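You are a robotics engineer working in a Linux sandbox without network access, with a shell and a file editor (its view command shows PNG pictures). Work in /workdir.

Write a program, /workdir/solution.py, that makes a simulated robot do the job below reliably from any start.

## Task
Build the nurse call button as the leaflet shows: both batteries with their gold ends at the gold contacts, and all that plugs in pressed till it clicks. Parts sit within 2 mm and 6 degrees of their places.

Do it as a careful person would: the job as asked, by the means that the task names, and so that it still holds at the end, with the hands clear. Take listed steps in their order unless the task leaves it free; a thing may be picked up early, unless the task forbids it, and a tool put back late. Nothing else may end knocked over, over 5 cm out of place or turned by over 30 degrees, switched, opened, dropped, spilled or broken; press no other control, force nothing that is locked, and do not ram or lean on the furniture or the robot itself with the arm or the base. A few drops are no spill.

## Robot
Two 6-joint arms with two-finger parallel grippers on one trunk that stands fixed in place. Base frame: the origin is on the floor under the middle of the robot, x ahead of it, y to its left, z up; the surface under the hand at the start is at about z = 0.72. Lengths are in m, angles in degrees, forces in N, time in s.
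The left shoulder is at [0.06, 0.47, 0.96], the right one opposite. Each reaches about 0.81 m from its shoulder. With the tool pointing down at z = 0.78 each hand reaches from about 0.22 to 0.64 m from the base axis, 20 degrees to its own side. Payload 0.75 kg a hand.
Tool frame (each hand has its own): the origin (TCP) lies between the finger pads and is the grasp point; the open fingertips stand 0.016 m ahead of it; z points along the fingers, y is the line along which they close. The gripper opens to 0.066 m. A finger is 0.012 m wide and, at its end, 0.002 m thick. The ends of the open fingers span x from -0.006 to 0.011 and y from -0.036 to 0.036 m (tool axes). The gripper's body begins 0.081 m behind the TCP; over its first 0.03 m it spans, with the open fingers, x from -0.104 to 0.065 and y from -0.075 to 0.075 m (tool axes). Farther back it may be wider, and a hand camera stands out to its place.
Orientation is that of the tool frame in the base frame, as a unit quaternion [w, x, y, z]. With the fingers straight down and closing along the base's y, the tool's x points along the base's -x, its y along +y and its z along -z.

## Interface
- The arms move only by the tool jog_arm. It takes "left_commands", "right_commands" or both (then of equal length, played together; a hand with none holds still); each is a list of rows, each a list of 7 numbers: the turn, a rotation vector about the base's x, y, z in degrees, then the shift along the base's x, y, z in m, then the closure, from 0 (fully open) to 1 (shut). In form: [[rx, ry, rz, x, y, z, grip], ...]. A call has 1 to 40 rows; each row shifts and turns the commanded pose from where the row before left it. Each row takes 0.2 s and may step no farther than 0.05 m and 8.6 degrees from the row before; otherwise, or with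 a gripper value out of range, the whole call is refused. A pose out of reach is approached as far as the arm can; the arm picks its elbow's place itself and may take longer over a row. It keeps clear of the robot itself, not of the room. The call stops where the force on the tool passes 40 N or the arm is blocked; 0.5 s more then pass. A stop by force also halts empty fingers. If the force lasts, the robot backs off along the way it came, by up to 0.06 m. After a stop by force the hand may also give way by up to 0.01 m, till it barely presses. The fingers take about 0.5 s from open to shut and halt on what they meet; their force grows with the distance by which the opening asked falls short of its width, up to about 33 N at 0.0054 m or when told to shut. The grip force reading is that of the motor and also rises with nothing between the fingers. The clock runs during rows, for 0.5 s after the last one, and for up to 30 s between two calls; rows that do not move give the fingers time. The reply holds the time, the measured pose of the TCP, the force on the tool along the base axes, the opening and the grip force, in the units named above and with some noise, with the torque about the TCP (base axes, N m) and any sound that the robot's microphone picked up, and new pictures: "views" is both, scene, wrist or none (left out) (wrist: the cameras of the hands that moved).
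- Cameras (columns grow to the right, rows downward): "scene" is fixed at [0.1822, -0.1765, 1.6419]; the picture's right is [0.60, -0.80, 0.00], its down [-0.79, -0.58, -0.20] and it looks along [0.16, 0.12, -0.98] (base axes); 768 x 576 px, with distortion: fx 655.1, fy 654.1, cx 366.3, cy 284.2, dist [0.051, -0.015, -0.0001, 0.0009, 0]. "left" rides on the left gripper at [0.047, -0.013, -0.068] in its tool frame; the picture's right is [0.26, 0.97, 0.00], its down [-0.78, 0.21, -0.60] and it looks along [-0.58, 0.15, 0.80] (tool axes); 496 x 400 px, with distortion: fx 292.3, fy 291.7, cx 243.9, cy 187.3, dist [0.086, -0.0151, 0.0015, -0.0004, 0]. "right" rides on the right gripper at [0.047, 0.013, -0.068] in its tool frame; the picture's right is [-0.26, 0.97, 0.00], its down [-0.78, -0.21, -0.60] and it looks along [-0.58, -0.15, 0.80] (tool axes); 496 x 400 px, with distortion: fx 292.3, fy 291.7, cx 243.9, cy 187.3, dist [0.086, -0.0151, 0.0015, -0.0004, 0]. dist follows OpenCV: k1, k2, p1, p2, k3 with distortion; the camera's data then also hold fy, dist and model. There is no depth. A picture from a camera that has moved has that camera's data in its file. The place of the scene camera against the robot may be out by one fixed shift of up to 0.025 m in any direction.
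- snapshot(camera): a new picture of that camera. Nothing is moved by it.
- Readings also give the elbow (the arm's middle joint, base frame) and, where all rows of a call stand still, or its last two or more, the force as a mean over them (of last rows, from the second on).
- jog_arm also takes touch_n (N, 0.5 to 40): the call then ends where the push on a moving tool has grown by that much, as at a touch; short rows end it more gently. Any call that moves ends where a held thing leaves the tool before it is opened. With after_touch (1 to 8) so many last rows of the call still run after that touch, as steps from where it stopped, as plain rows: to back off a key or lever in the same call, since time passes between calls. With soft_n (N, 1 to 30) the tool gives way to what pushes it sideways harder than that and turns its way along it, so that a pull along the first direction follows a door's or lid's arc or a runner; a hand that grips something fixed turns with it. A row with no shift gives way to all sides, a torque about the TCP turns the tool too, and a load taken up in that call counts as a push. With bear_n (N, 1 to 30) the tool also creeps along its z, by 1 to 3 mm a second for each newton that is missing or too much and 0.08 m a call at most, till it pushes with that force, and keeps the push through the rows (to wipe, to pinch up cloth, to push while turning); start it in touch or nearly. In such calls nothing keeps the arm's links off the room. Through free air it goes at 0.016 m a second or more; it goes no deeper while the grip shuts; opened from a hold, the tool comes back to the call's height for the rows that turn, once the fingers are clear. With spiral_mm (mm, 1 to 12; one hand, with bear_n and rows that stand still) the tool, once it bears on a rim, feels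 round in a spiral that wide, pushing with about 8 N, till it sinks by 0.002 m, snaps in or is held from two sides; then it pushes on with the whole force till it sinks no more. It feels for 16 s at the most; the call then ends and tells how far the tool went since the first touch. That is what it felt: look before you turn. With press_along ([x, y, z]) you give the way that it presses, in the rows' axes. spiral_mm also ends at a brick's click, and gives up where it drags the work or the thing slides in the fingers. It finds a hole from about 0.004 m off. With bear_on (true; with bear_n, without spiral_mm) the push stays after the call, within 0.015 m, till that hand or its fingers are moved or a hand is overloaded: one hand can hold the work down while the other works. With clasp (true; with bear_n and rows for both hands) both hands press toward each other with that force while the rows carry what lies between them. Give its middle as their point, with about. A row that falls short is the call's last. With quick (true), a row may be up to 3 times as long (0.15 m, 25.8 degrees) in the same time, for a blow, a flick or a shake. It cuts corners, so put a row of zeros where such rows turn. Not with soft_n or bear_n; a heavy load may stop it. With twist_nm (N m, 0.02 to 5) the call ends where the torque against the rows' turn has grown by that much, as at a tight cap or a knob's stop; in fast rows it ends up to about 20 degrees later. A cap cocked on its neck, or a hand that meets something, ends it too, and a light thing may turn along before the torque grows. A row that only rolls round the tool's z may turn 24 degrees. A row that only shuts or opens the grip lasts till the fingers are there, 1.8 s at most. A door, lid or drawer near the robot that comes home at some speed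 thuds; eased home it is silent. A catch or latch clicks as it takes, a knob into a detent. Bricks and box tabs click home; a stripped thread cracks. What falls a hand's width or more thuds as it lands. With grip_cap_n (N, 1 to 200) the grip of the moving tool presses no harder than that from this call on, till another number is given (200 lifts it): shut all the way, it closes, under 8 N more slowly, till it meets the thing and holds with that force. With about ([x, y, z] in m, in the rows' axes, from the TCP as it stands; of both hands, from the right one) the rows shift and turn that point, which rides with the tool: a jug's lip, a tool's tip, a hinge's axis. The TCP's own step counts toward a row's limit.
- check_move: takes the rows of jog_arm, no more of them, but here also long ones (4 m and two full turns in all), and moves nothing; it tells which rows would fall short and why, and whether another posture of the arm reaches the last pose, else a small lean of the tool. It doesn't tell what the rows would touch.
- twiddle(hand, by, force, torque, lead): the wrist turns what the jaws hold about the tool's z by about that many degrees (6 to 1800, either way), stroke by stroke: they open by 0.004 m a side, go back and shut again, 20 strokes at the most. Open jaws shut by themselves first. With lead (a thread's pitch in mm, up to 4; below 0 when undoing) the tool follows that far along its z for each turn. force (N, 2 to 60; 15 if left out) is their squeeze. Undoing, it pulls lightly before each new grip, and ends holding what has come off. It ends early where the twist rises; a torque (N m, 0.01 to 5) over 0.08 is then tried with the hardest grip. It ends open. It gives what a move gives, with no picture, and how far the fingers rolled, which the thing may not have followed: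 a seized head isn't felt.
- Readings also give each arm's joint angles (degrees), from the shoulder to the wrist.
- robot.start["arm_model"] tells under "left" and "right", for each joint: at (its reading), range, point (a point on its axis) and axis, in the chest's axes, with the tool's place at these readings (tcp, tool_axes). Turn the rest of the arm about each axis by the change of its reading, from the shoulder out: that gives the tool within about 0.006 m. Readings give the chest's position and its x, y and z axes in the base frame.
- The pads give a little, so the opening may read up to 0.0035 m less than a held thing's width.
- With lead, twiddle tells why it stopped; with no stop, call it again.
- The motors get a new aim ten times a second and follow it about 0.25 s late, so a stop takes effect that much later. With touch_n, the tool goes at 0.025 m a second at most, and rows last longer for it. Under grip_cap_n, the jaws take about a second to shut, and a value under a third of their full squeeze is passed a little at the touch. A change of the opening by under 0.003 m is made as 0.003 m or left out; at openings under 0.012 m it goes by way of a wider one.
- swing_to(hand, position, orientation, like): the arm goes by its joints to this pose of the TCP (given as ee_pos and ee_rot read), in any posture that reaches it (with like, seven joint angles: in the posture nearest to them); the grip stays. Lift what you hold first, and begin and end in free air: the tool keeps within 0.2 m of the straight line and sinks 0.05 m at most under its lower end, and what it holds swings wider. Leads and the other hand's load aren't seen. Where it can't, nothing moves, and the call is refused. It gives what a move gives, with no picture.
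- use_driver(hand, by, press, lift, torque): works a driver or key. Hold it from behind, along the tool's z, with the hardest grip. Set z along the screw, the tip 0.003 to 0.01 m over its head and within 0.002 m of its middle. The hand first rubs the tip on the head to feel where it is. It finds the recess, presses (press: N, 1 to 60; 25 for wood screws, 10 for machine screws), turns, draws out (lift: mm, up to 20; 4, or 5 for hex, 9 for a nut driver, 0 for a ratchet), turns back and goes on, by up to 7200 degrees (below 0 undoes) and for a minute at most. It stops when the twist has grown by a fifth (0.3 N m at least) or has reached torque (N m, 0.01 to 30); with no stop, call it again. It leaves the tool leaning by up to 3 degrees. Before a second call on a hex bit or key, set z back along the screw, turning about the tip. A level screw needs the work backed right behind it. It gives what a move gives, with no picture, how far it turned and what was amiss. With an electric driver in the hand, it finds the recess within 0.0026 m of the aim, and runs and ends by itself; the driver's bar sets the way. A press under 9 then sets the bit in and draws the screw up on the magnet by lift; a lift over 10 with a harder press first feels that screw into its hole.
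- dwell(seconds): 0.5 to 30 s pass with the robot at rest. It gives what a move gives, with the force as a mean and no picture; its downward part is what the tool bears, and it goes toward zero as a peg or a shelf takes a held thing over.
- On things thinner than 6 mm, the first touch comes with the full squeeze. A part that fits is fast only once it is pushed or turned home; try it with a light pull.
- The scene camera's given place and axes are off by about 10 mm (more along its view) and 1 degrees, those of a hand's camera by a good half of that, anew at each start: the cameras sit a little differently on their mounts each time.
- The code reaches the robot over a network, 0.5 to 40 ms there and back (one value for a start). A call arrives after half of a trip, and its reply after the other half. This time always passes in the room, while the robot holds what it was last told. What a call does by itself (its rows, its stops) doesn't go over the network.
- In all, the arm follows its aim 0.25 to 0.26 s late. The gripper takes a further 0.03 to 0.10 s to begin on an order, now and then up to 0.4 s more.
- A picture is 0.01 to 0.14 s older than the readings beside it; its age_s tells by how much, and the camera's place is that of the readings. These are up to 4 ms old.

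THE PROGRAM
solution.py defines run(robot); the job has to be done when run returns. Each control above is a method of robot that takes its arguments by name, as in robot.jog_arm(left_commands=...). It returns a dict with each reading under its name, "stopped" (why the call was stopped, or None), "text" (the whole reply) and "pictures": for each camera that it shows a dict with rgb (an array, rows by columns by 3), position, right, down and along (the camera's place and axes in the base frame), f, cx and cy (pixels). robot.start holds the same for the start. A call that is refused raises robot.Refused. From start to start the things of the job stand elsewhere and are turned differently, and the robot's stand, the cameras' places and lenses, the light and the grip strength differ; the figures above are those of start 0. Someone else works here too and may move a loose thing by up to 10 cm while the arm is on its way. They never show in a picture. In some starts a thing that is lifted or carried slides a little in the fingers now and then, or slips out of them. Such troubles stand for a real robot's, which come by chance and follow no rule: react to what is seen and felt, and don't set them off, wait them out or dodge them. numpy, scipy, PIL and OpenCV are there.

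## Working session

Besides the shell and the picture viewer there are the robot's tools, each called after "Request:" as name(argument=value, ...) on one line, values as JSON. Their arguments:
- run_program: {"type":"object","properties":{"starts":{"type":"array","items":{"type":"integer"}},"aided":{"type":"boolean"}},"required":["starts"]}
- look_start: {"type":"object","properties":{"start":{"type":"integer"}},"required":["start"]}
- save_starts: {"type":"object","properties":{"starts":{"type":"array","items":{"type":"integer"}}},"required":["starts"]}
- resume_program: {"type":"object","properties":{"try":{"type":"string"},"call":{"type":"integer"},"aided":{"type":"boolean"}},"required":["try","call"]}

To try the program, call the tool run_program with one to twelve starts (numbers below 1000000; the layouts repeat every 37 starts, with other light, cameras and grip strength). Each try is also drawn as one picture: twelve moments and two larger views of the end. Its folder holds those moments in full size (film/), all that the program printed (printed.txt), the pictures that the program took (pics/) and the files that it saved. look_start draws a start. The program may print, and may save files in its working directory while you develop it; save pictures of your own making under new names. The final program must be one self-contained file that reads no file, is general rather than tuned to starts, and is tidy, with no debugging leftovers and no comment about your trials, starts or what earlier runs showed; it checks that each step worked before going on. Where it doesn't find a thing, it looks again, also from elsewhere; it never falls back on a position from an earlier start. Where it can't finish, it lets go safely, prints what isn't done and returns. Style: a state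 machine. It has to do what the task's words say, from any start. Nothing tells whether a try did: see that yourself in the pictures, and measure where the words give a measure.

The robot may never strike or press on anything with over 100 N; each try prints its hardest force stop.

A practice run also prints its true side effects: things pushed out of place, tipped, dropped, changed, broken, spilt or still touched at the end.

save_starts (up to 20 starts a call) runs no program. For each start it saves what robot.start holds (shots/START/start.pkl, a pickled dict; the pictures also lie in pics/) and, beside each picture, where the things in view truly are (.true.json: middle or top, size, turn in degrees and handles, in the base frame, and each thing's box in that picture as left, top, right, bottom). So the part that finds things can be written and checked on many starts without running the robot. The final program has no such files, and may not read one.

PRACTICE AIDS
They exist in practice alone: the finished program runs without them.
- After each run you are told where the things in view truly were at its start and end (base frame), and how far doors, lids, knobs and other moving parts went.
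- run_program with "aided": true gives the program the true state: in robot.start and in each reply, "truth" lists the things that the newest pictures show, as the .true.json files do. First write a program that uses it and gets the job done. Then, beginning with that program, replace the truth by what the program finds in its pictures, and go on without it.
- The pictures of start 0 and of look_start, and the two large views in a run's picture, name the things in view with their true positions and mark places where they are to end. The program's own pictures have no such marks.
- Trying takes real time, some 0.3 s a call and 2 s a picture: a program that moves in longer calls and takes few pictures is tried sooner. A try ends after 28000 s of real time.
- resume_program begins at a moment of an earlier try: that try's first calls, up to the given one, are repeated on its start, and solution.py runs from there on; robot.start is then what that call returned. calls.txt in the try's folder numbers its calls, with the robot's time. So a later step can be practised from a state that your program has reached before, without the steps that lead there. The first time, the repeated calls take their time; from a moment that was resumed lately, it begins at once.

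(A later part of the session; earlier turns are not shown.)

```bash
cd /workdir && wc -l src/*.py *.py | tail -40 && cat src/a_base.py src/b_shapes.py src/c_models.py
```

```text
    73 src/a_base.py
   160 src/b_shapes.py
    77 src/c_models.py
   152 src/d_view.py
    57 src/e_belief.py
   182 src/f_arm.py
    57 src/g_parts.py
    91 src/h_scene.py
   118 src/j_plan.py
    13 an1.py
    19 an2.py
    25 an3.py
    28 cal1.py
    38 cal2.py
    50 cal3.py
    11 crop.py
    26 dev.py
    28 devlog.py
    20 dims.py
    75 exp1.py
    27 exp2.py
    25 kin.py
    26 lib0.py
    57 lib1.py
    14 mont.py
    18 plot.py
    19 rect.py
  1022 solution.py
    20 t.py
    17 t2.py
     7 truth.py
  2552 total
import functools

import cv2
import numpy as np
from scipy.spatial.transform import Rotation

MM = 0.001
DEG = np.pi / 180
UP = np.array([0.0, 0.0, 1.0])


# ---------------------------------------------------------------- poses (4 x 4 matrices)

def pose(place=(0, 0, 0), turn=None):
    T = np.eye(4)
    T[:3, 3] = place
    if turn is not None:
        T[:3, :3] = turn
    return T


def rotation(vector):
    return cv2.Rodrigues(np.asarray(vector, float))[0]


def rot_x(angle):
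    return rotation((angle, 0, 0))


def rot_y(angle):
    return rotation((0, angle, 0))


def rot_z(angle):
    return rotation((0, 0, angle))


def rotvec(R):
    return Rotation.from_matrix(R[:3, :3]).as_rotvec()


def inv(T):
    return pose(-T[:3, :3].T @ T[:3, 3], T[:3, :3].T)


def apply(T, points):
    return np.asarray(points) @ T[:3, :3].T + T[:3, 3]


def nudge(T, step):
    """T shifted by step[:3] and turned about its own origin by step[3:], in the outer frame's axes."""
    return pose(T[:3, 3] + step[:3], rotation(step[3:]) @ T[:3, :3])


def gap(A, B):
    """The step that nudges B onto A."""
    return np.r_[A[:3, 3] - B[:3, 3], rotvec(A[:3, :3] @ B[:3, :3].T)]


def norm(v):
    return np.linalg.norm(v, axis=-1)


def unit(v):
    return v / np.maximum(np.linalg.norm(v, axis=-1, keepdims=True), 1e-12)


def wrap(angle, period=2 * np.pi):
    return (angle + period / 2) % period - period / 2


def yaw_of(T):
    return np.arctan2(T[1, 0], T[0, 0])


# ---------------------------------------------------------------- shapes

COLOURS = {
    "purple": (84, 78, 142), "table": (160, 130, 118), "white": (165, 166, 182), "black": (26, 26, 33),
    "green": (22, 92, 60), "gold": (125, 92, 22), "blue": (22, 50, 140), "red": (140, 20, 28),
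    "orange": (175, 78, 18), "grey": (95, 95, 104), "hole": (30, 30, 45), "cream": (160, 155, 145),
}
PAINT = {name: k for k, name in enumerate(COLOURS)}
LOG_COLOUR = np.log(np.array(list(COLOURS.values()), float) + 12)
BOX, CYLINDER, BALL = range(3)
PLAIN, MUTE, DRAWN, HOLLOW, SHINY = range(5)
CUBE = np.array([(x, y, z) for x in (-1, 1) for y in (-1, 1) for z in (-1, 1)], float)
FACES = [np.flatnonzero(CUBE[:, axis] == side) for axis in range(3) for side in (-1, 1)]
EDGES = [(*np.intersect1d(FACES[f], FACES[g]), f, g) for f in range(6) for g in range(f // 2 * 2 + 2, 6)]


class Solid:
    """A box (tapered if `corners` are given), an upright cylinder or an ellipsoid, given in mm.

    The style tells how it shows: PLAIN by its outline, MUTE too faintly to be tracked, DRAWN as a thin printed
    line, HOLLOW as the dark opening of a hole, SHINY by all its edges with any contrast.
    """

    def __init__(self, kind, colour, centre, size, style=PLAIN, turn=None, corners=CUBE):
        self.kind, self.paint, self.style, self.corners = kind, PAINT[colour], style, corners
        self.frame = pose(np.array(centre) * MM, turn)
        self.half = np.array(size) * MM / 2
        faces = np.array([corners[face] for face in {BOX: FACES, CYLINDER: FACES[4:], BALL: FACES[4:]}[kind]])
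        normals = unit(np.cross(faces[:, 1] - faces[:, 0], faces[:, 2] - faces[:, 0]))
        self.normals = normals * np.sign((normals * (faces[:, 0] - corners.mean(0))).sum(1))[:, None]
        self.levels = (self.normals * faces[:, 0]).sum(1)


def box(colour, x, y, z, length, width, style=PLAIN):
    return Solid(BOX, colour, (x, y, (z[0] + z[1]) / 2), (length, width, z[1] - z[0]), style)


def disc(colour, x, y, z, diameter, style=PLAIN):
    return Solid(CYLINDER, colour, (x, y, (z[0] + z[1]) / 2), (diameter, diameter, z[1] - z[0]), style)


def dome(colour, z, height, diameter):
    return Solid(BALL, colour, (0, 0, z), (diameter, diameter, 2 * height))


def wedge(colour, corners, style=PLAIN):
    low, high = corners.min(0), corners.max(0)
    return Solid(BOX, colour, (low + high) / 2, high - low, style, corners=(2 * corners - low - high) / (high - low))


def outline(solid, eye, spacing):
    """Points and tangents, in the solid's unit coordinates, on the edges and limbs that `eye` may see."""
    eye = apply(inv(solid.frame), eye) / solid.half
    front = solid.normals @ eye > solid.levels
    points, tangents = [np.zeros((0, 3))], [np.zeros((0, 3))]

    def steps(length):
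        n = int(np.clip(length / spacing, 1, 60))
        return (np.arange(n)[:, None] + 0.5) / n

    def add_line(start, way):
        length = norm(way * solid.half)
        if length > 1.2 * MM:
            points.append(start + steps(length) * way)
            tangents.append(np.broadcast_to(way, points[-1].shape))

    if solid.kind == BOX:
        for a, b, f, g in EDGES:
            if front[f] != front[g] or (solid.style == SHINY and front[f]):
                add_line(solid.corners[a], solid.corners[b] - solid.corners[a])
        return np.vstack(points), np.vstack(tangents)
    angle = 2 * np.pi * steps(max(2 * np.pi * solid.half[0], 10 * spacing))
    ring, rim = np.c_[np.cos(angle), np.sin(angle), 0 * angle], np.c_[-np.sin(angle), np.cos(angle), 0 * angle]
    if solid.kind == BALL:
        far = norm(eye)
        side = unit(np.cross(eye, np.eye(3)[np.argmin(np.abs(eye))]))
        plane = np.array([side, np.cross(eye / far, side), eye / far])
        return ring @ plane * np.sqrt(1 - far ** -2) + eye / far ** 2, rim @ plane
    for end, seen in zip((-1, 1), front):
        keep = ((ring @ eye > 1) != seen) != (solid.style == HOLLOW)
        points.append(ring[keep] + end * UP)
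        tangents.append(rim[keep])
    far = norm(eye[:2])
    if far > 1 and solid.style != HOLLOW:
        for a in np.arctan2(eye[1], eye[0]) + np.array([-1, 1]) * np.arccos(1 / far):
            add_line(np.array([np.cos(a), np.sin(a), -1]), 2 * UP)
    return np.vstack(points), np.vstack(tangents)


def cast(bodies, eye, rays):
    """For each unit ray from `eye`: how far the first solid is, its paint and its body's number.

    A body is a list of solids with a pose.
    """
    depth = np.full(len(rays), np.inf)
    paint, owner = np.full(len(rays), -1), np.full(len(rays), -1)
    for number, (solids, T) in enumerate(bodies):
        for solid in solids:
            frame = T @ solid.frame
            to_centre = frame[:3, 3] - eye
            near = np.flatnonzero(to_centre @ to_centre - (rays @ to_centre) ** 2 < solid.half @ solid.half)
            if solid.style == DRAWN or not len(near):
                continue
            o = -to_centre @ frame[:3, :3] / solid.half
            d = rays[near] @ frame[:3, :3] / solid.half + 1e-9
            slope = solid.normals @ d.T
            meet = (solid.levels - solid.normals @ o)[:, None] / slope
            enter, leave = np.where(slope < 0, meet, 0).max(0), np.where(slope > 0, meet, np.inf).min(0)
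            if solid.kind != BOX:
                o, d = o[:solid.kind + 1], d[:, :solid.kind + 1]
                a, b = (d * d).sum(1), d @ o
                root = np.sqrt(np.maximum(b * b - a * (o @ o - 1), 0))
                first, last = (-b - root) / a, (-b + root) / a
                if solid.style == HOLLOW:
                    leave = np.where((first < enter) & (last > leave), leave, 0)
                else:
                    enter, leave = np.maximum(enter, first), np.minimum(leave, last)
            hit = (enter < leave) & (enter < depth[near])
            depth[near[hit]], paint[near[hit]], owner[near[hit]] = enter[hit], solid.paint, number
    return depth, paint, owner


def distances(bodies, points, within=0.02):
    """How far each point is from the bodies, negative inside; exact up to `within`."""
    result = np.full(len(points), within)
    low, high = points.min(0) - within, points.max(0) + within
    for solids, T in bodies:
        for solid in solids:
            frame = T @ solid.frame
            extent = np.abs(frame[:3, :3]) @ solid.half
            if solid.style in (DRAWN, HOLLOW) or (frame[:3, 3] + extent < low).any() or (frame[:3, 3] - extent > high).any():
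                continue
            p = np.abs((points - frame[:3, 3]) @ frame[:3, :3])
            if solid.kind == BALL:
                far = norm(p / solid.half)
                result = np.minimum(result, (far - 1) * far / np.maximum(norm(p / solid.half ** 2), 1e-9))
                continue
            out = p - solid.half if solid.kind == BOX else np.c_[norm(p[:, :2]), p[:, 2]] - solid.half[1:]
            result = np.minimum(result, norm(np.maximum(out, 0)) + np.minimum(out.max(1), 0))
    return result


def skin(solids, spacing):
    """Points spread over the solids' surfaces."""
    points = []
    for solid in solids:
        if solid.style in (DRAWN, HOLLOW):
            continue
        grid = np.meshgrid(*[np.linspace(-1, 1, int(2 * half / spacing) + 2) for half in solid.half])
        p = np.stack(grid, -1).reshape(-1, 3)
        p = p[np.abs(p).max(1) == 1]
        if solid.kind == BOX:
            p = ((1 + p[:, None] * CUBE) / 2).prod(2) @ solid.corners
        else:
            bent = p[:, :solid.kind + 1]
            bent[:] = unit(bent) * np.abs(bent).max(1, keepdims=True)
        points.append(apply(solid.frame, p * solid.half))
    return np.vstack(points)


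# ---------------------------------------------------------------- the things of the job
# The work board's frame lies on its top under the middle of the nest: x runs toward the battery end, y toward the
# leaflet, z up. Each part's frame lies under the middle of its foot. Sizes are in mm.

PLATE, BOARD_TOP, COVER_TOP = 2.6, 2.0, 27.0
MAT_THICKNESS = 9.0
MAT = [box("purple", 0, -50, (-MAT_THICKNESS, 0), 580, 270),
       box("table", 0, 0, (-40, -MAT_THICKNESS), 3000, 3000, MUTE)]


def back_solids():
    top = PLATE
    solids = [box("white", 0, 0, (top - 0.3, top), 170, 58)]
    for y in (-12, 12):
        solids += [disc("white", x, y, (top, top + 6), 8, MUTE) for x in (-73, 15)]
        solids.append(box("white", -29, y, (top, top + 6), 8, 8, MUTE))
    solids += [disc("white", x, 12, (top, top + 13), 3.6, MUTE) for x in (-73, 15)]
    solids += [box("white", x, y, (top, top + 6), 8, 3, MUTE) for x in (-78, 78) for y in (-24, 24)]
    for y in (-12.3, 12.3):
        solids.append(box("black", 53, y, (top, top + 6), 40, 10))
        solids += [box("white", x, y, (top + 6, top + 6.1), length, width) for x, length, width in
                   ((46.5, 6, 1.6), (59, 6, 1.6), (59, 1.6, 6))]
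        for side in (-1, 1):
            solids += [box("black", 53 + x, y + side * 8.7, (top, top + 16), 6, 2.6) for x in (-15, 15)]
        solids.append(box("gold", 80, y, (top, top + 17), 2.4, 12))
        solids.append(box("grey", 26, y, (top, top + 17), 2.4, 12, MUTE))
    return solids


def board_solids():
    top = BOARD_TOP
    post, ink = (top, top + 6), (top, top + 0.01)
    return [box("green", 0, 0, (0, top), 100, 36),
            *[disc("hole", x, 12, (top, top + 0.05), 4.6) for x in (-44, 44)],
            disc("gold", -35, 0, post, 5, MUTE), disc("white", -35, 0, ink, 15, DRAWN),
            disc("gold", -11, 0, post, 7, MUTE), disc("white", -11, 0, ink, 18, DRAWN),
            box("gold", 17, 0, post, 6, 6, MUTE), box("white", 17, 0, ink, 16, 16, DRAWN),
            box("gold", 40.5, -5, post, 4, 12, MUTE), box("white", 40.5, -5, ink, 14, 24, DRAWN)]


def rod(colour, x, diameter):
    return Solid(CYLINDER, colour, ((x[0] + x[1]) / 2, 0, 0), (diameter, diameter, x[1] - x[0]), turn=rot_y(90 * DEG))


BACK, BOARD = back_solids(), board_solids()
LAMP = [disc("white", 0, 0, (0, 9.5), 13), dome("cream", 10.5, 3.5, 8)]
BUZZER = [disc("black", 0, 0, (0, 12), 16), disc("grey", 0, 0, (12, 12.05), 2.8)]
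SWITCH = [box("blue", 0, 0, (0, 11), 14, 14), disc("black", 0, 0, (11, 13.7), 6.3)]
RADIO = [box("grey", 0, 0, (0, 12), 12, 20, SHINY)]
BATTERY = [rod("blue", (-25, 10.1), 13.8), rod("gold", (10.1, 25), 13.8)]
COVER = [box("white", 0, 0, (0, COVER_TOP), 170, 57.5),
         disc("hole", -12, 0, (COVER_TOP - 2.1, COVER_TOP + 0.02), 24.5, HOLLOW),
         disc("hole", -64.3, 0, (COVER_TOP - 2.1, COVER_TOP + 0.02), 12, HOLLOW)]
LENS = [disc("red", 0, 0, (0, 5), 12), disc("red", 0, 0, (5, 14.9), 18), dome("red", 14.9, 2.1, 17.7)]
KEY = [disc("orange", 0, 0, (0, 7), 24), disc("orange", 0, 0, (7, 15), 36), dome("orange", 15, 2, 35.7)]


# ---------------------------------------------------------------- the hand, in its tool frame

WIDEST = 0.066
FINGERTIP = np.array([3.5, 0, 16]) * MM
FINGER_SECTIONS = np.array([  # z; x from, to; y from, to beyond half the opening
    (16, -1.5, 8.45, -0.08, 1.57), (-14, -12.2, 14.5, 2.9, 14.8), (-56, -28, 33, 6.5, 30)])
HAND_BODY = [box("black", -4, 0, (-108, -75), 52, 150, MUTE), box("black", -78, 0, (-135, -86), 50, 50, MUTE),
             box("black", 52, 0, (-92, -64), 28, 52, MUTE), box("black", 0, 0, (-250, -115), 75, 85, MUTE)]


def finger_solids(opening):
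    solids = []
    for side in (-1, 1):
        for k, style in enumerate((PLAIN, MUTE)):
            corners = [(section[1 + i], side * (opening / MM / 2 + section[3 + j]), section[0])
                       for i in (0, 1) for j in (0, 1) for section in FINGER_SECTIONS[k:k + 2]]
            solids.append(wedge("black", np.array(corners), style))
    return solids
```

```bash
cd /workdir && cat src/f_arm.py && cat exp2.py && cat devlog.py
```

```text
# ---------------------------------------------------------------- the arms

UPPER_ARM, FOREARM, HAND = np.array([0.05955, 0, 0.3]), 0.3, 0.1998
DOWN = np.diag([-1.0, 1.0, -1.0])
JOINT_LOW, JOINT_HIGH = np.array([[-150, -60, 24, -125, 16, -168], [150, 67, 165, 125, 120, 168]]) * DEG
JOINT_ERROR = np.array([0.9, 0.5, 0.5, 2.3, 1.0, 3.2]) * DEG
JOINT_SLACK = np.array([0.06, 0.05, 0.05, 0.2, 0.2, 0.2]) * DEG
STIFFNESS = np.array([43, 265, 227, 10, 37, 10.0])


class Trouble(Exception):
    """A step that did not work out; the job decides how to go on."""


def arm_pose(shoulder, q, jacobian=False):
    turns = [rot_z(q[0])]
    for rot, angle in zip((rot_y, rot_y, rot_z, rot_y, rot_z), q[1:]):
        turns.append(turns[-1] @ rot(angle))
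    elbow = shoulder + turns[1] @ UPPER_ARM
    wrist = elbow + turns[2][:, 2] * FOREARM
    T = pose(wrist + turns[5][:, 2] * HAND, turns[5])
    if not jacobian:
        return T
    axes = np.array([turn[:, k] for turn, k in zip(turns, (2, 1, 1, 2, 1, 2))])
    return np.c_[np.cross(axes, T[:3, 3] - np.array([shoulder, shoulder, elbow, wrist, wrist, wrist])), axes].T


def arm_joints(shoulder, T):
    """The elbow-up joint angles for one tool pose or a stack of them; the arm is stretched where it falls short."""
    R = T[..., :3, :3]
    x, y, z = np.moveaxis(T[..., :3, 3] - R[..., 2] * HAND - shoulder, -1, 0)
    upper, crank = norm(UPPER_ARM), np.arctan2(UPPER_ARM[0], UPPER_ARM[2])
    bend = np.arccos(np.clip((x * x + y * y + z * z - upper ** 2 - FOREARM ** 2) / (2 * upper * FOREARM), -1, 1))
    waist = np.arctan2(y, x)
    lift = np.arctan2(np.hypot(x, y), z) - np.arctan2(FOREARM * np.sin(bend), upper + FOREARM * np.cos(bend))
    c, s, cp, sp = np.cos(waist), np.sin(waist), np.cos(lift + bend), np.sin(lift + bend)
    M = np.stack([np.stack(row, -1) for row in ((c * cp, s * cp, -sp), (-s, c, 0 * c), (c * sp, s * sp, cp))], -2) @ R
    return np.stack([waist, lift - crank, bend + crank, np.arctan2(M[..., 1, 2], M[..., 0, 2]),
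                     np.arccos(np.clip(M[..., 2, 2], -1, 1)), np.arctan2(M[..., 2, 1], -M[..., 2, 0])], -1)


def sag(q):
    """How far each joint's command must lie from it to bear the arm's weight."""
    upper, fore = np.sin(q[1] + 0.196), np.sin(q[1] + q[2])
    return np.array([0, 0.4 - 0.44 * upper - 1.48 * fore, -0.5 * fore, 0, 0, 0]) * DEG


def friction(q):
    """How much farther it must lie to make the joint move."""
    return np.array([0.25, 0.31 + 0.55 * abs(np.sin(q[1] + 0.196)), 0.4, 0.1, 0.1, 0.25]) * DEG


class Arm:
    """One arm: where its tool and camera truly are, and moves that make up for its soft, sticky joints."""

    def __init__(self, rig, side):
        self.rig, self.side, self.belief = rig, side, rig.belief
        start = rig.robot.start
        self.shoulder = start["chest position"] + start["arm_model"][side]["point"][1] @ np.array(start["chest axes"])
        self.outward = np.sign(self.shoulder[1])
        self.keys = self.errors, self.slack, self.mount = [(side, name) for name in ("errors", "slack", "mount")]
        self.belief.define(self.errors, lambda: np.zeros(6), [], np.diag(JOINT_ERROR ** 2))
        self.belief.define(self.slack, lambda: np.zeros(6), [], np.diag(JOINT_SLACK ** 2))
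        self.joints = None
        self.read(start)
        mount = inv(self.reading) @ View(start["pictures"][side]).read
        self.belief.define(self.mount, lambda: mount, [], spread((4.5, 4.5, 6), 0.5))
        self.command, self.anchored = self.reading, False
        self.opening, self.held = WIDEST, None
        self.trim, self.drag = np.zeros(6), np.zeros(6)

    def read(self, reply):
        w, x, y, z = reply[self.side + "_ee_rot"]
        self.reading = pose(reply[self.side + "_ee_pos"], Rotation.from_quat((x, y, z, w)).as_matrix())
        joints = arm_joints(self.shoulder, self.reading)
        if self.joints is not None:
            self.belief.fade(self.slack, np.exp(-np.abs(joints - self.joints) / (12 * DEG)), JOINT_SLACK)
        self.joints, self.gap = joints, reply[self.side + "_finger_gap"]
        self.force = np.array(reply.get(self.side + "_mean force", reply[self.side + "_force"]))

    def error(self):
        return self.belief.value[self.errors] + self.belief.value[self.slack]

    def tool(self):
        return arm_pose(self.shoulder, self.joints + self.error())

    def camera(self):
        return self.tool() @ self.belief.value[self.mount]

    def solve(self, T):
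        """The joint readings at which the tool truly has the pose T."""
        return arm_joints(self.shoulder, T) - self.error()

    def anchor(self, T):
        """Swings to a pose in free air, which also tells exactly what the arm is commanded to do."""
        q = self.solve(T) + sag(self.solve(T))
        self.command = arm_pose(self.shoulder, q)
        x, y, z, w = Rotation.from_matrix(self.command[:3, :3]).as_quat()
        like = q / DEG * ((-1, 1, 1, -1, 1, -1) if self.side == "left" else 1)
        self.rig.call("swing_to", hand=self.side, position=self.command[:3, 3].tolist(),
                      orientation=np.array([w, x, y, z]).tolist(), like=np.insert(like, 2, 0).tolist())
        self.anchored, self.trim, self.drag = True, np.zeros(6), np.zeros(6)

    def send(self, commands, openings=None):
        """Plays joint commands as rows, split where a step would be too long."""
        rows, q = [], arm_joints(self.shoulder, self.command)
        for k, target in enumerate(commands):
            self.opening = self.opening if openings is None else openings[k]
            closure = float(np.clip(1 - self.opening / WIDEST, 0, 1))
            for n in range(1, 99):
                poses = [self.command] + [arm_pose(self.shoulder, q + (target - q) * (i + 1) / n) for i in range(n)]
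                steps = np.array([gap(b, a) for a, b in zip(poses, poses[1:])])
                if norm(steps[:, :3]).max() < 0.045 and norm(steps[:, 3:]).max() < 8.3 * DEG:
                    break
            rows += [[*(step[3:] / DEG).tolist(), *step[:3].tolist(), closure] for step in steps]
            self.command, q = poses[-1], target
        for first in range(0, len(rows), 40):
            reply = self.rig.call("jog_arm", views="none", **{self.side + "_commands": rows[first:first + 40]})
            if reply["stopped"]:
                self.command, self.anchored = arm_pose(self.shoulder, self.joints + sag(self.joints)), False
                self.trim, self.drag = np.zeros(6), np.zeros(6)
                raise Trouble(f"the {self.side} arm was stopped: {reply['stopped']}")

    def drive(self, q, drag=None, load=0):
        """The command that brings the joints to q against weight and friction, and pushes with the force `load`."""
        push = arm_pose(self.shoulder, q, True)[:3].T @ (load * np.ones(3)) / STIFFNESS
        return q + sag(q) + friction(q) * (self.drag if drag is None else drag) + self.trim + push

    def follow(self, path, rest=1):
        """Moves through a list of joint readings."""
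        commands, last = [], self.joints
        for q in path:
            self.drag = np.clip(self.drag + (q - last) / (0.1 * DEG), -1, 1)
            commands.append(self.drive(q))
            last = q
        self.send(commands + commands[-1:] * rest)

    def line(self, T, step=0.012):
        """Joint readings along the straight way to the pose T."""
        here = self.tool()
        way = gap(T, here)
        n = int(max(norm(way[:3]) / step, norm(way[3:]) / (6 * DEG))) + 1
        return [self.solve(nudge(here, way * (k + 1) / n)) for k in range(n)]

    def move(self, T, step=0.012):
        self.follow(self.line(T, step))

    def settle(self, T, point, tolerance, tries=6):
        """Corrects until `point` of the tool is where the pose T puts it; returns what is left."""
        for attempt in range(tries + 1):
            miss = apply(T, point) - apply(self.tool(), point)
            if attempt == tries or norm(miss * (1, 1, 0.5)) < tolerance and norm(gap(T, self.tool())[3:]) < 1.2 * DEG:
                return norm(miss)
            goal = self.solve(T)
            short = goal - self.joints
            self.trim += np.clip(0.6 * short * (short * self.drag > 0), -0.3 * DEG, 0.3 * DEG)
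            self.follow([goal])

    def grip(self, opening, pace=0.008):
        steps = np.linspace(self.opening, opening, int(abs(opening - self.opening) / pace) + 2)[1:]
        self.send([arm_joints(self.shoulder, self.command)] * (len(steps) + 1), [*steps, opening])


class Rig:
    """The robot: passes calls on, keeps both arms' readings and listens for sounds."""

    def __init__(self, robot):
        self.robot, self.belief, self.heard = robot, Belief(), []
        self.arms = [Arm(self, side) for side in ("left", "right")]

    def call(self, control, **arguments):
        try:
            reply = getattr(self.robot, control)(**arguments)
        except self.robot.Refused as refusal:
            raise Trouble(f"{control} was refused: {refusal}") from refusal
        for arm in self.arms:
            if arm.side + "_ee_pos" in reply:
                arm.read(reply)
        self.heard += [line for line in reply.get("text", "").lower().splitlines() if "sound" in line or "click" in line]
        return reply
def rows_to(arm,poses):
    out=[];c=arm.command
    for T in poses: g=gap(T,c); out.append([*(g[3:]/DEG).tolist(),*g[:3].tolist(),0]); c=T
    return out
def run(robot):
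    rig=Rig(robot); D=[]
    try:
        for arm in rig.arms: arm.anchor(pose(arm.shoulder+PARKING,DOWN))
        for arm in rig.arms:
            s=arm.outward
            for p,R in (((.40,.06*s,.83),DOWN),((.47,.05*s,.82),rot_z(-s*.7)@rot_y(-.45)@DOWN)):
                arm.anchor(pose(p,R)); q0=arm_joints(arm.shoulder,arm.command); arm.send([q0]*3)
                seq=[0,0]+list(np.arange(1,9))+list(np.arange(7,-9,-1))+list(np.arange(-7,1))+[0,0]
                for k in seq:
                    q=q0+k*np.array([.1,.2,.15,.1,.1,.1])*DEG; arm.send([q]); D.append((arm.side,q,arm.joints,arm.force,arm.reading,arm.command))
            arm.anchor(pose(arm.shoulder+PARKING,DOWN))
        arm=rig.arms[0]; first=True
        for yaw in (0,90,-90):
          for y in (0,.1,.2,.3):
            R=rot_z(yaw*DEG)@DOWN
            arm.anchor(pose((.36,y,.86),R))
            for z in (.745,.85):
                ps=[pose((.36,y,z),R)]+[pose((x,y,z),R) for x in np.arange(.33,.06,-.01)]
                r=robot.check_move(left_commands=rows_to(arm,ps)); log(yaw,y,z,r['text'][:(900 if first else 260)].replace('\n',' | ')); 
                if first: log(list(r)); first=False
    except Exception: log(traceback.format_exc())
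    pickle.dump(D,open('d.pkl','wb')); finish()

# ======== development only
import pickle,time,traceback
np.set_printoptions(precision=1,suppress=True,linewidth=200)
LOG=open('log.txt','w'); SHOTS=[]; STATE={'calls':0,'clock':0,'truth':{},'t0':time.time()}
def log(*a): print('%4.0f'%STATE['clock'],*a,file=LOG,flush=True)
def g6(A,B):
    g=gap(A,B); return f'{g[:3]/MM} {g[3:]/DEG}'
_call=Rig.call
def call(self,control,**k):
    n=len(self.heard); r=_call(self,control,**k); STATE['calls']+=1; STATE['clock']=r.get('clock',STATE['clock'])
    if r.get('stopped') or len(self.heard)>n or 'out of reach' in r.get('text',''): log('   #%d'%STATE['calls'],r.get('stopped'),self.heard[n:],[l for l in r['text'].split('\n') if 'out of reach' in l])
    for t in r.get('truth') or []: STATE['truth'][t['name']]=t
    return r
Rig.call=call
_view=Scene.view
def view(self,arm,picture=None):
    v=_view(self,arm,picture); v.n=len(SHOTS); SHOTS.append(dict(call=STATE['calls'] if picture is None else 0,side=arm.side,gap=arm.gap,joints=arm.joints,camera=v.camera,tool=arm.tool(),fits=[],poses={i:self.pose(t) for i,t in enumerate(self.things) if t.known})); return v
Scene.view=view
_track=Scene.track
def track(self,view,thing,*a,**k):
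    T=self.pose(thing); f=_track(self,view,thing,*a,**k); s=SHOTS[view.n]
    s.update(camera=view.camera,tool=view.arm.tool(),poses={i:self.pose(t) for i,t in enumerate(self.things) if t.known}); s['fits'].append((self.things.index(thing),f.good,f.support))
    if f.expected: log('   v%d %s'%(view.n,thing.name),'ok' if f.good else 'BAD','%d/%d s%.1f'%(f.found,f.expected,f.surprise),g6(f.frame,T))
    return f
Scene.track=track
def finish():
    pickle.dump(SHOTS,open('shots.pkl','wb')); log('calls',STATE['calls'],'real %.0f'%(time.time()-STATE['t0']),'cpu %.0f'%time.process_time())
```

```bash
cd /workdir && cat src/d_view.py src/e_belief.py src/g_parts.py
```

```text
# ---------------------------------------------------------------- pictures and fitting shapes to them

class View:
    """One picture with its lens, the camera's pose as best known, and what the fingers hide."""

    def __init__(self, picture):
        self.rgb = np.asarray(picture["rgb"])[..., :3].astype(np.float32)
        self.height, self.width = self.rgb.shape[:2]
        self.focal = np.array([picture["f"], picture.get("fy", picture["f"])])
        self.centre = np.array([picture["cx"], picture["cy"]])
        self.lens = np.array(picture.get("dist", np.zeros(5)), float)
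        axes = np.array([picture["right"], picture["down"], picture["along"]]).T
        self.read = pose(picture["position"], Rotation.from_matrix(axes).as_matrix())
        self.camera = self.read
        self.hidden = np.zeros((self.height, self.width), np.uint8)

    def project(self, points, camera=None):
        p = apply(inv(self.camera if camera is None else camera), points)
        x, y = np.moveaxis(np.clip(p[..., :2] / np.maximum(p[..., 2:], 1e-4), -1.6, 1.6), -1, 0)
        k1, k2, p1, p2 = self.lens[:4]
        r = x * x + y * y
        radial = 1 + k1 * r + k2 * r * r
        bent = (x * radial + 2 * p1 * x * y + p2 * (r + 2 * x * x), y * radial + p1 * (r + 2 * y * y) + 2 * p2 * x * y)
        return np.stack(bent, -1) * self.focal + self.centre

    def rays(self, pixels):
        K = np.array([[self.focal[0], 0, self.centre[0]], [0, self.focal[1], self.centre[1]], [0, 0, 1]])
        flat = cv2.undistortPoints(np.asarray(pixels, float).reshape(-1, 1, 2), K, self.lens)[:, 0]
        return unit(np.c_[flat, np.ones(len(flat))]) @ self.camera[:3, :3].T

    def on_plane(self, pixels, height):
        rays = self.rays(pixels)
        return self.camera[:3, 3] + rays * ((height - self.camera[2, 3]) / np.minimum(rays[:, 2:], -0.05))

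    def shows(self, pixels, margin=2):
        u, v = np.moveaxis(np.rint(pixels).astype(int), -1, 0)
        inside = (u >= margin) & (u < self.width - margin) & (v >= margin) & (v < self.height - margin)
        return inside & (self.hidden[np.clip(v, 0, self.height - 1), np.clip(u, 0, self.width - 1)] == 0)

    def sample(self, pixels, image=None):
        image = self.rgb if image is None else image
        return cv2.remap(image, pixels.astype(np.float32), None, cv2.INTER_LINEAR, borderMode=cv2.BORDER_REPLICATE)

    def hide(self, bodies):
        u, v = np.meshgrid(np.arange(0.5, self.width, 2), np.arange(0.5, self.height, 2))
        met = cast(bodies, self.camera[:3, 3], self.rays(np.stack([u, v], -1)))[1].reshape(u.shape) >= 0
        self.hidden = cv2.dilate(cv2.resize(met.astype(np.uint8), (self.width, self.height)), np.ones((7, 7)))


class Edges:
    """Where the targets' outlines should show: points, picture normals and the colour step along each normal."""

    def __init__(self, view, targets, others, spacing):
        eye = view.camera[:3, 3]
        found = [np.zeros((0, 9))]
        for solids, T in targets:
            for number, solid in enumerate(solids):
                if solid.style != MUTE:
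                    frame = T @ solid.frame
                    far = max(norm(frame[:3, 3] - eye), 0.07)
                    p, t = outline(solid, apply(inv(T), eye), spacing * far / view.focal[0])
                    found.append(np.c_[apply(frame, p * solid.half), unit(t * solid.half) @ frame[:3, :3].T,
                                       np.tile((solid.paint, solid.style, number), (len(p), 1))])
        found = np.vstack(found)
        found = found[view.shows(view.project(found[:, :3]), 4) & ((found[:, :3] - eye) @ view.camera[:3, 2] > 0.02)]
        X, tangent, (own, style, number) = found[:, :3], found[:, 3:6], found[:, 6:].astype(int).T
        ray, far = unit(X - eye), norm(X - eye)
        across = unit(np.cross(ray, tangent)) / view.focal[0] * np.where(style == DRAWN, 2, 1.2)[:, None]
        depth, paint, _ = cast(targets + others, eye, unit(np.vstack([ray - across, ray + across])))
        depth, paint = depth.reshape(2, -1), paint.reshape(2, -1)
        keep = (depth.max(0) > far - np.where(style == HOLLOW, 9, 1.5) * MM) & (depth.min(0) < far + 4 * MM)
        keep &= (paint >= 0).all(0) & (norm(np.cross(ray, tangent)) > 0.25)
        keep &= np.where(style == DRAWN, paint[0] == paint[1],
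                         (paint == own).any(0) & ((paint[0] != paint[1]) | (style == SHINY)))
        step = LOG_COLOUR[np.where(style == DRAWN, own, paint[1])] - LOG_COLOUR[paint[0]]
        outward = np.where(style == DRAWN, 0, np.sign(depth[1].clip(0, 9) - depth[0].clip(0, 9)))
        self.points, self.step, self.style, self.solid = X[keep], step[keep], style[keep], number[keep]
        self.outward = (outward * (paint[0] != paint[1]))[keep]
        self.pixels = view.project(self.points)
        normal = unit(view.project(self.points + 1e-4 * tangent[keep]) - self.pixels)[:, ::-1] * (1, -1)
        beside = view.project(self.points + 0.1 * across[keep]) - self.pixels
        self.normals = normal * np.sign((normal * beside).sum(1))[:, None]

    def search(self, view, reach):
        """Looks along each normal for the expected step or line; returns its offset in pixels and its strength."""
        k = 2 if reach <= 6 else 1
        offsets = np.arange(-reach - 3, reach + 3.01, 1 / k)
        line = self.pixels[:, None] + offsets[:, None] * self.normals[:, None]
        side = (self.normals[:, ::-1] * (1, -1))[:, None] * 1.2
        profile = (view.sample(line - side) + view.sample(line) + view.sample(line + side)) / 3
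        logs, drawn = np.log(profile + 12), (self.style == DRAWN)[:, None]
        weight = self.step - 0.6 * self.step.mean(1, keepdims=True)
        weight /= np.maximum((weight * self.step).sum(1, keepdims=True), 0.04)
        level = (logs * weight[:, None]).sum(2)
        ridge = level - np.maximum(np.roll(level, 2 * k, 1), np.roll(level, -2 * k, 1))
        rise = np.where(drawn, ridge, np.roll(level, -k, 1) - np.roll(level, k, 1))
        contrast = 2 * norm(np.roll(logs, -k, 1) - np.roll(logs, k, 1)) - 0.08
        rise = np.minimum(np.where((self.style == SHINY)[:, None], contrast, rise), 1.5)
        rise[~view.shows(line, 0) | (np.abs(offsets) > reach)] = 0
        best = np.argmax(rise * (1 - 0.5 * (offsets / (reach + 1)) ** 2), 1)
        best = np.clip(best, 3 * k, len(offsets) - 1 - 3 * k)
        rows = np.arange(len(best))
        near = best[:, None] + np.arange(-2 * k, 2 * k + 1)
        colours = profile[rows[:, None], near]
        slope = (np.diff(colours, axis=1) * unit(colours[:, -1] - colours[:, 0])[:, None]).sum(2)
        bright = (colours[:, 1:] + colours[:, :-1]).sum(2)
        peak = np.where(drawn, bright - bright.min(1, keepdims=True), slope)
        peak = np.maximum(peak - 0.4 * peak.max(1, keepdims=True), 0) + 1e-9
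        return (peak * (offsets[near][:, 1:] - 0.5 / k)).sum(1) / peak.sum(1), rise[rows, best]


class Fit:
    """A fitted frame, what the picture alone says of it, and how many of the expected edge points were found."""

    def __init__(self, frame, information=np.zeros((6, 6)), found=0, expected=0):
        self.frame, self.information, self.found, self.expected = frame, information, found, expected
        self.support = found / max(expected, 1)


def fit(view, solids, others, frame, prior, reaches=(5, 3, 2), spacing=3.0, start=None):
    """Moves the solids' frame until their edges meet the picture's.

    `prior` is the information matrix that ties the frame to where it was; the search begins at `start`. A seventh
    unknown takes up how much blur swells or shrinks the whole outline.
    """
    current = frame if start is None else start
    tie = np.diag(np.full(7, 1 / 0.2 ** 2))
    tie[:6, :6] = prior
    for reach in reaches:
        edges = Edges(view, [(solids, current)], others, spacing)
        X = edges.points
        if len(X) < 8:
            return Fit(current)
        offset, strength = edges.search(view, reach)
        pull = ((view.project(X + 1e-5 * np.eye(3)[:, None]) - edges.pixels) * edges.normals).sum(2).T / 1e-5
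        J = np.c_[pull, np.cross(X - current[:3, 3], pull), edges.outward]
        trust = np.clip((strength - 0.08) / 0.25, 0, 1) / (0.5 ** 2 * max(1, len(X) / 40))
        away, change = np.r_[gap(current, frame), 0], np.zeros(7)
        for scale in np.geomspace(reach * 1.2, max(0.8, reach * 0.25), 6):
            weight = trust / (1 + ((offset - J @ change) / scale) ** 2) ** 2
            H = (J.T * weight) @ J
            change = np.linalg.solve(H + tie, J.T @ (weight * offset) - tie @ away)
        current = nudge(current, change[:6])
    found = (np.abs(offset - J @ change) < 1.2) & (strength > 0.15)
    return Fit(current, H[:6, :6] - np.outer(H[6, :6], H[6, :6]) / (H[6, 6] + tie[6, 6]), int(found.sum()), len(X))


def spread(shift, turn):
    """The covariance of independent errors: shifts in mm and turns in degrees, one or three of each."""
    return np.diag(np.r_[np.ones(3) * shift * MM, np.ones(3) * turn * DEG] ** 2)


# ---------------------------------------------------------------- what is known, and how well

def moved(value, step):
    return nudge(value, step) if value.ndim == 2 else value + step


class Belief:
    """An extended Kalman filter over poses and joint errors, six numbers to a key."""

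    def __init__(self):
        self.value, self.slot, self.cov = {}, {}, np.zeros((0, 0))

    def linearise(self, function, keys):
        """The pose that `function` gives now, and how it depends on the keys."""
        base, H = function(), np.zeros((6, len(self.cov)))
        for key in keys:
            kept = self.value[key]
            for i, step in enumerate(1e-5 * np.eye(6)):
                self.value[key] = moved(kept, step)
                H[:, self.slot[key].start + i] = gap(function(), base) / 1e-5
            self.value[key] = kept
        return base, H

    def define(self, key, function, keys, noise):
        """Makes `key` what `function` gives from `keys`, with new errors of covariance `noise`."""
        if key not in self.slot:
            self.slot[key] = slice(len(self.cov), len(self.cov) + 6)
            self.cov = np.pad(self.cov, (0, 6))
        self.value[key], H = self.linearise(function, keys)
        slot, cross = self.slot[key], H @ self.cov
        self.cov[slot], self.cov[:, slot] = cross, cross.T
        self.cov[slot, slot] = cross @ H.T + noise

    def loosen(self, key, noise):
        self.cov[self.slot[key], self.slot[key]] += noise

    def fade(self, key, keep, sigma):
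        """Lets an error that comes and goes forget all but the share `keep` of itself."""
        slot = self.slot[key]
        self.value[key] = self.value[key] * keep
        self.cov[slot] *= keep[:, None]
        self.cov[:, slot] *= keep
        self.loosen(key, np.diag((1 - keep ** 2) * sigma ** 2))

    def update(self, H, information, pull, floor):
        """Takes in a measurement in information form, trusted no better than the covariance `floor`."""
        soften = np.linalg.inv(np.eye(6) + information @ floor)
        information, pull = soften @ information, soften @ pull
        cross = self.cov @ H.T
        gain = cross @ np.linalg.inv(np.eye(6) + information @ H @ cross)
        step = gain @ pull
        self.cov -= gain @ information @ cross.T
        self.cov = (self.cov + self.cov.T) / 2
        for key, slot in self.slot.items():
            self.value[key] = moved(self.value[key], step[slot])


# ---------------------------------------------------------------- the parts, their places and how to hold them

class Grip:
    """A way to hold a part: the tool's pose in the part's frame, with the fingertips' middle at `point` (mm)."""

    def __init__(self, width, point, yaw=0, pitch=0, roll=0, cost=0.0):
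        turn = rot_z(yaw * DEG) @ rot_y(pitch * DEG) @ rot_x(roll * DEG) @ DOWN
        self.tool = pose(np.array(point) * MM - turn @ FINGERTIP, turn)
        self.width = width * MM
        self.cost = cost + (pitch / 25) ** 2 + (roll / 4) ** 2


def grips(width, height, yaws=(0,), shifts=(0,), rolls=(0,)):
    return [Grip(width, (shift, 0, height), yaw, pitch, roll, (shift / 25) ** 2)
            for yaw in yaws for shift in shifts for pitch in range(-48, 49, 8) for roll in rolls]


def turns(count, rot=rot_z):
    return np.array([pose(turn=rot(2 * np.pi * k / count)) for k in range(count)])


class Thing:
    """Something on the table. A part also has its place in a host, the turns that leave it the same, its grips
    and how far above its place it first meets the host (mm)."""

    def __init__(self, name, solids, host=None, place=(0, 0, 0), alike=turns(1), holds=(), entry=0):
        self.name, self.solids, self.host, self.alike, self.grips = name, solids, host, alike, holds
        self.place, self.entry = pose(np.array(place) * MM), entry * MM
        self.points = skin(solids[:1] if host is None else solids, 4 * MM if holds else 20 * MM)
        self.centre = (self.points.min(0) + self.points.max(0)) / 2
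        self.radius = norm(self.points - self.centre).max()
        self.known, self.holder, self.seated = False, None, False


def job_things():
    """The work board, the back, and the parts in the leaflet's order."""
    mat = Thing("work board", MAT)
    back = Thing("back", BACK, mat)
    board = Thing("circuit board", BOARD, back, (-29, 0, PLATE + 6), turns(1),
                  grips(36, -2, (0, 180), (-24, -12, 0, 12, 24), (-4, 0, 4)), 7)
    cover = Thing("cover", COVER, back, (0, 0, PLATE), turns(1),
                  grips(58, 17, (0, 180), (-36, -18, 0, 18, 36), (-4, 0, 4)), 6)
    rolls, top = (-9, -5, 0, 5, 9), BOARD_TOP
    return [
        mat, back, board,
        Thing("buzzer", BUZZER, board, (-11, 0, top), turns(24), grips(16, 6), 6),
        Thing("lamp", LAMP, board, (-35, 0, top), turns(24), grips(13, 5), 6),
        Thing("radio", RADIO, board, (40.5, -5, top), turns(2),
              grips(20, 6, (0,), rolls=rolls) + grips(12, 6, (90,), rolls=rolls), 6),
        Thing("switch", SWITCH, board, (17, 0, top), turns(4), grips(14, 5.5, rolls=rolls), 6),
        *[Thing("battery", BATTERY, back, (53, y, PLATE + 13), turns(36, rot_x), grips(14, -2, (0, 180)), 9)
          for y in (12.3, -12.3)],
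        cover,
        Thing("lens", LENS, cover, (-64.3, 0, COVER_TOP - 5), turns(24), grips(18, 9.5), 5),
        Thing("key", KEY, cover, (-12, 0, COVER_TOP - 7), turns(24), grips(36, 10.5), 7)]
```

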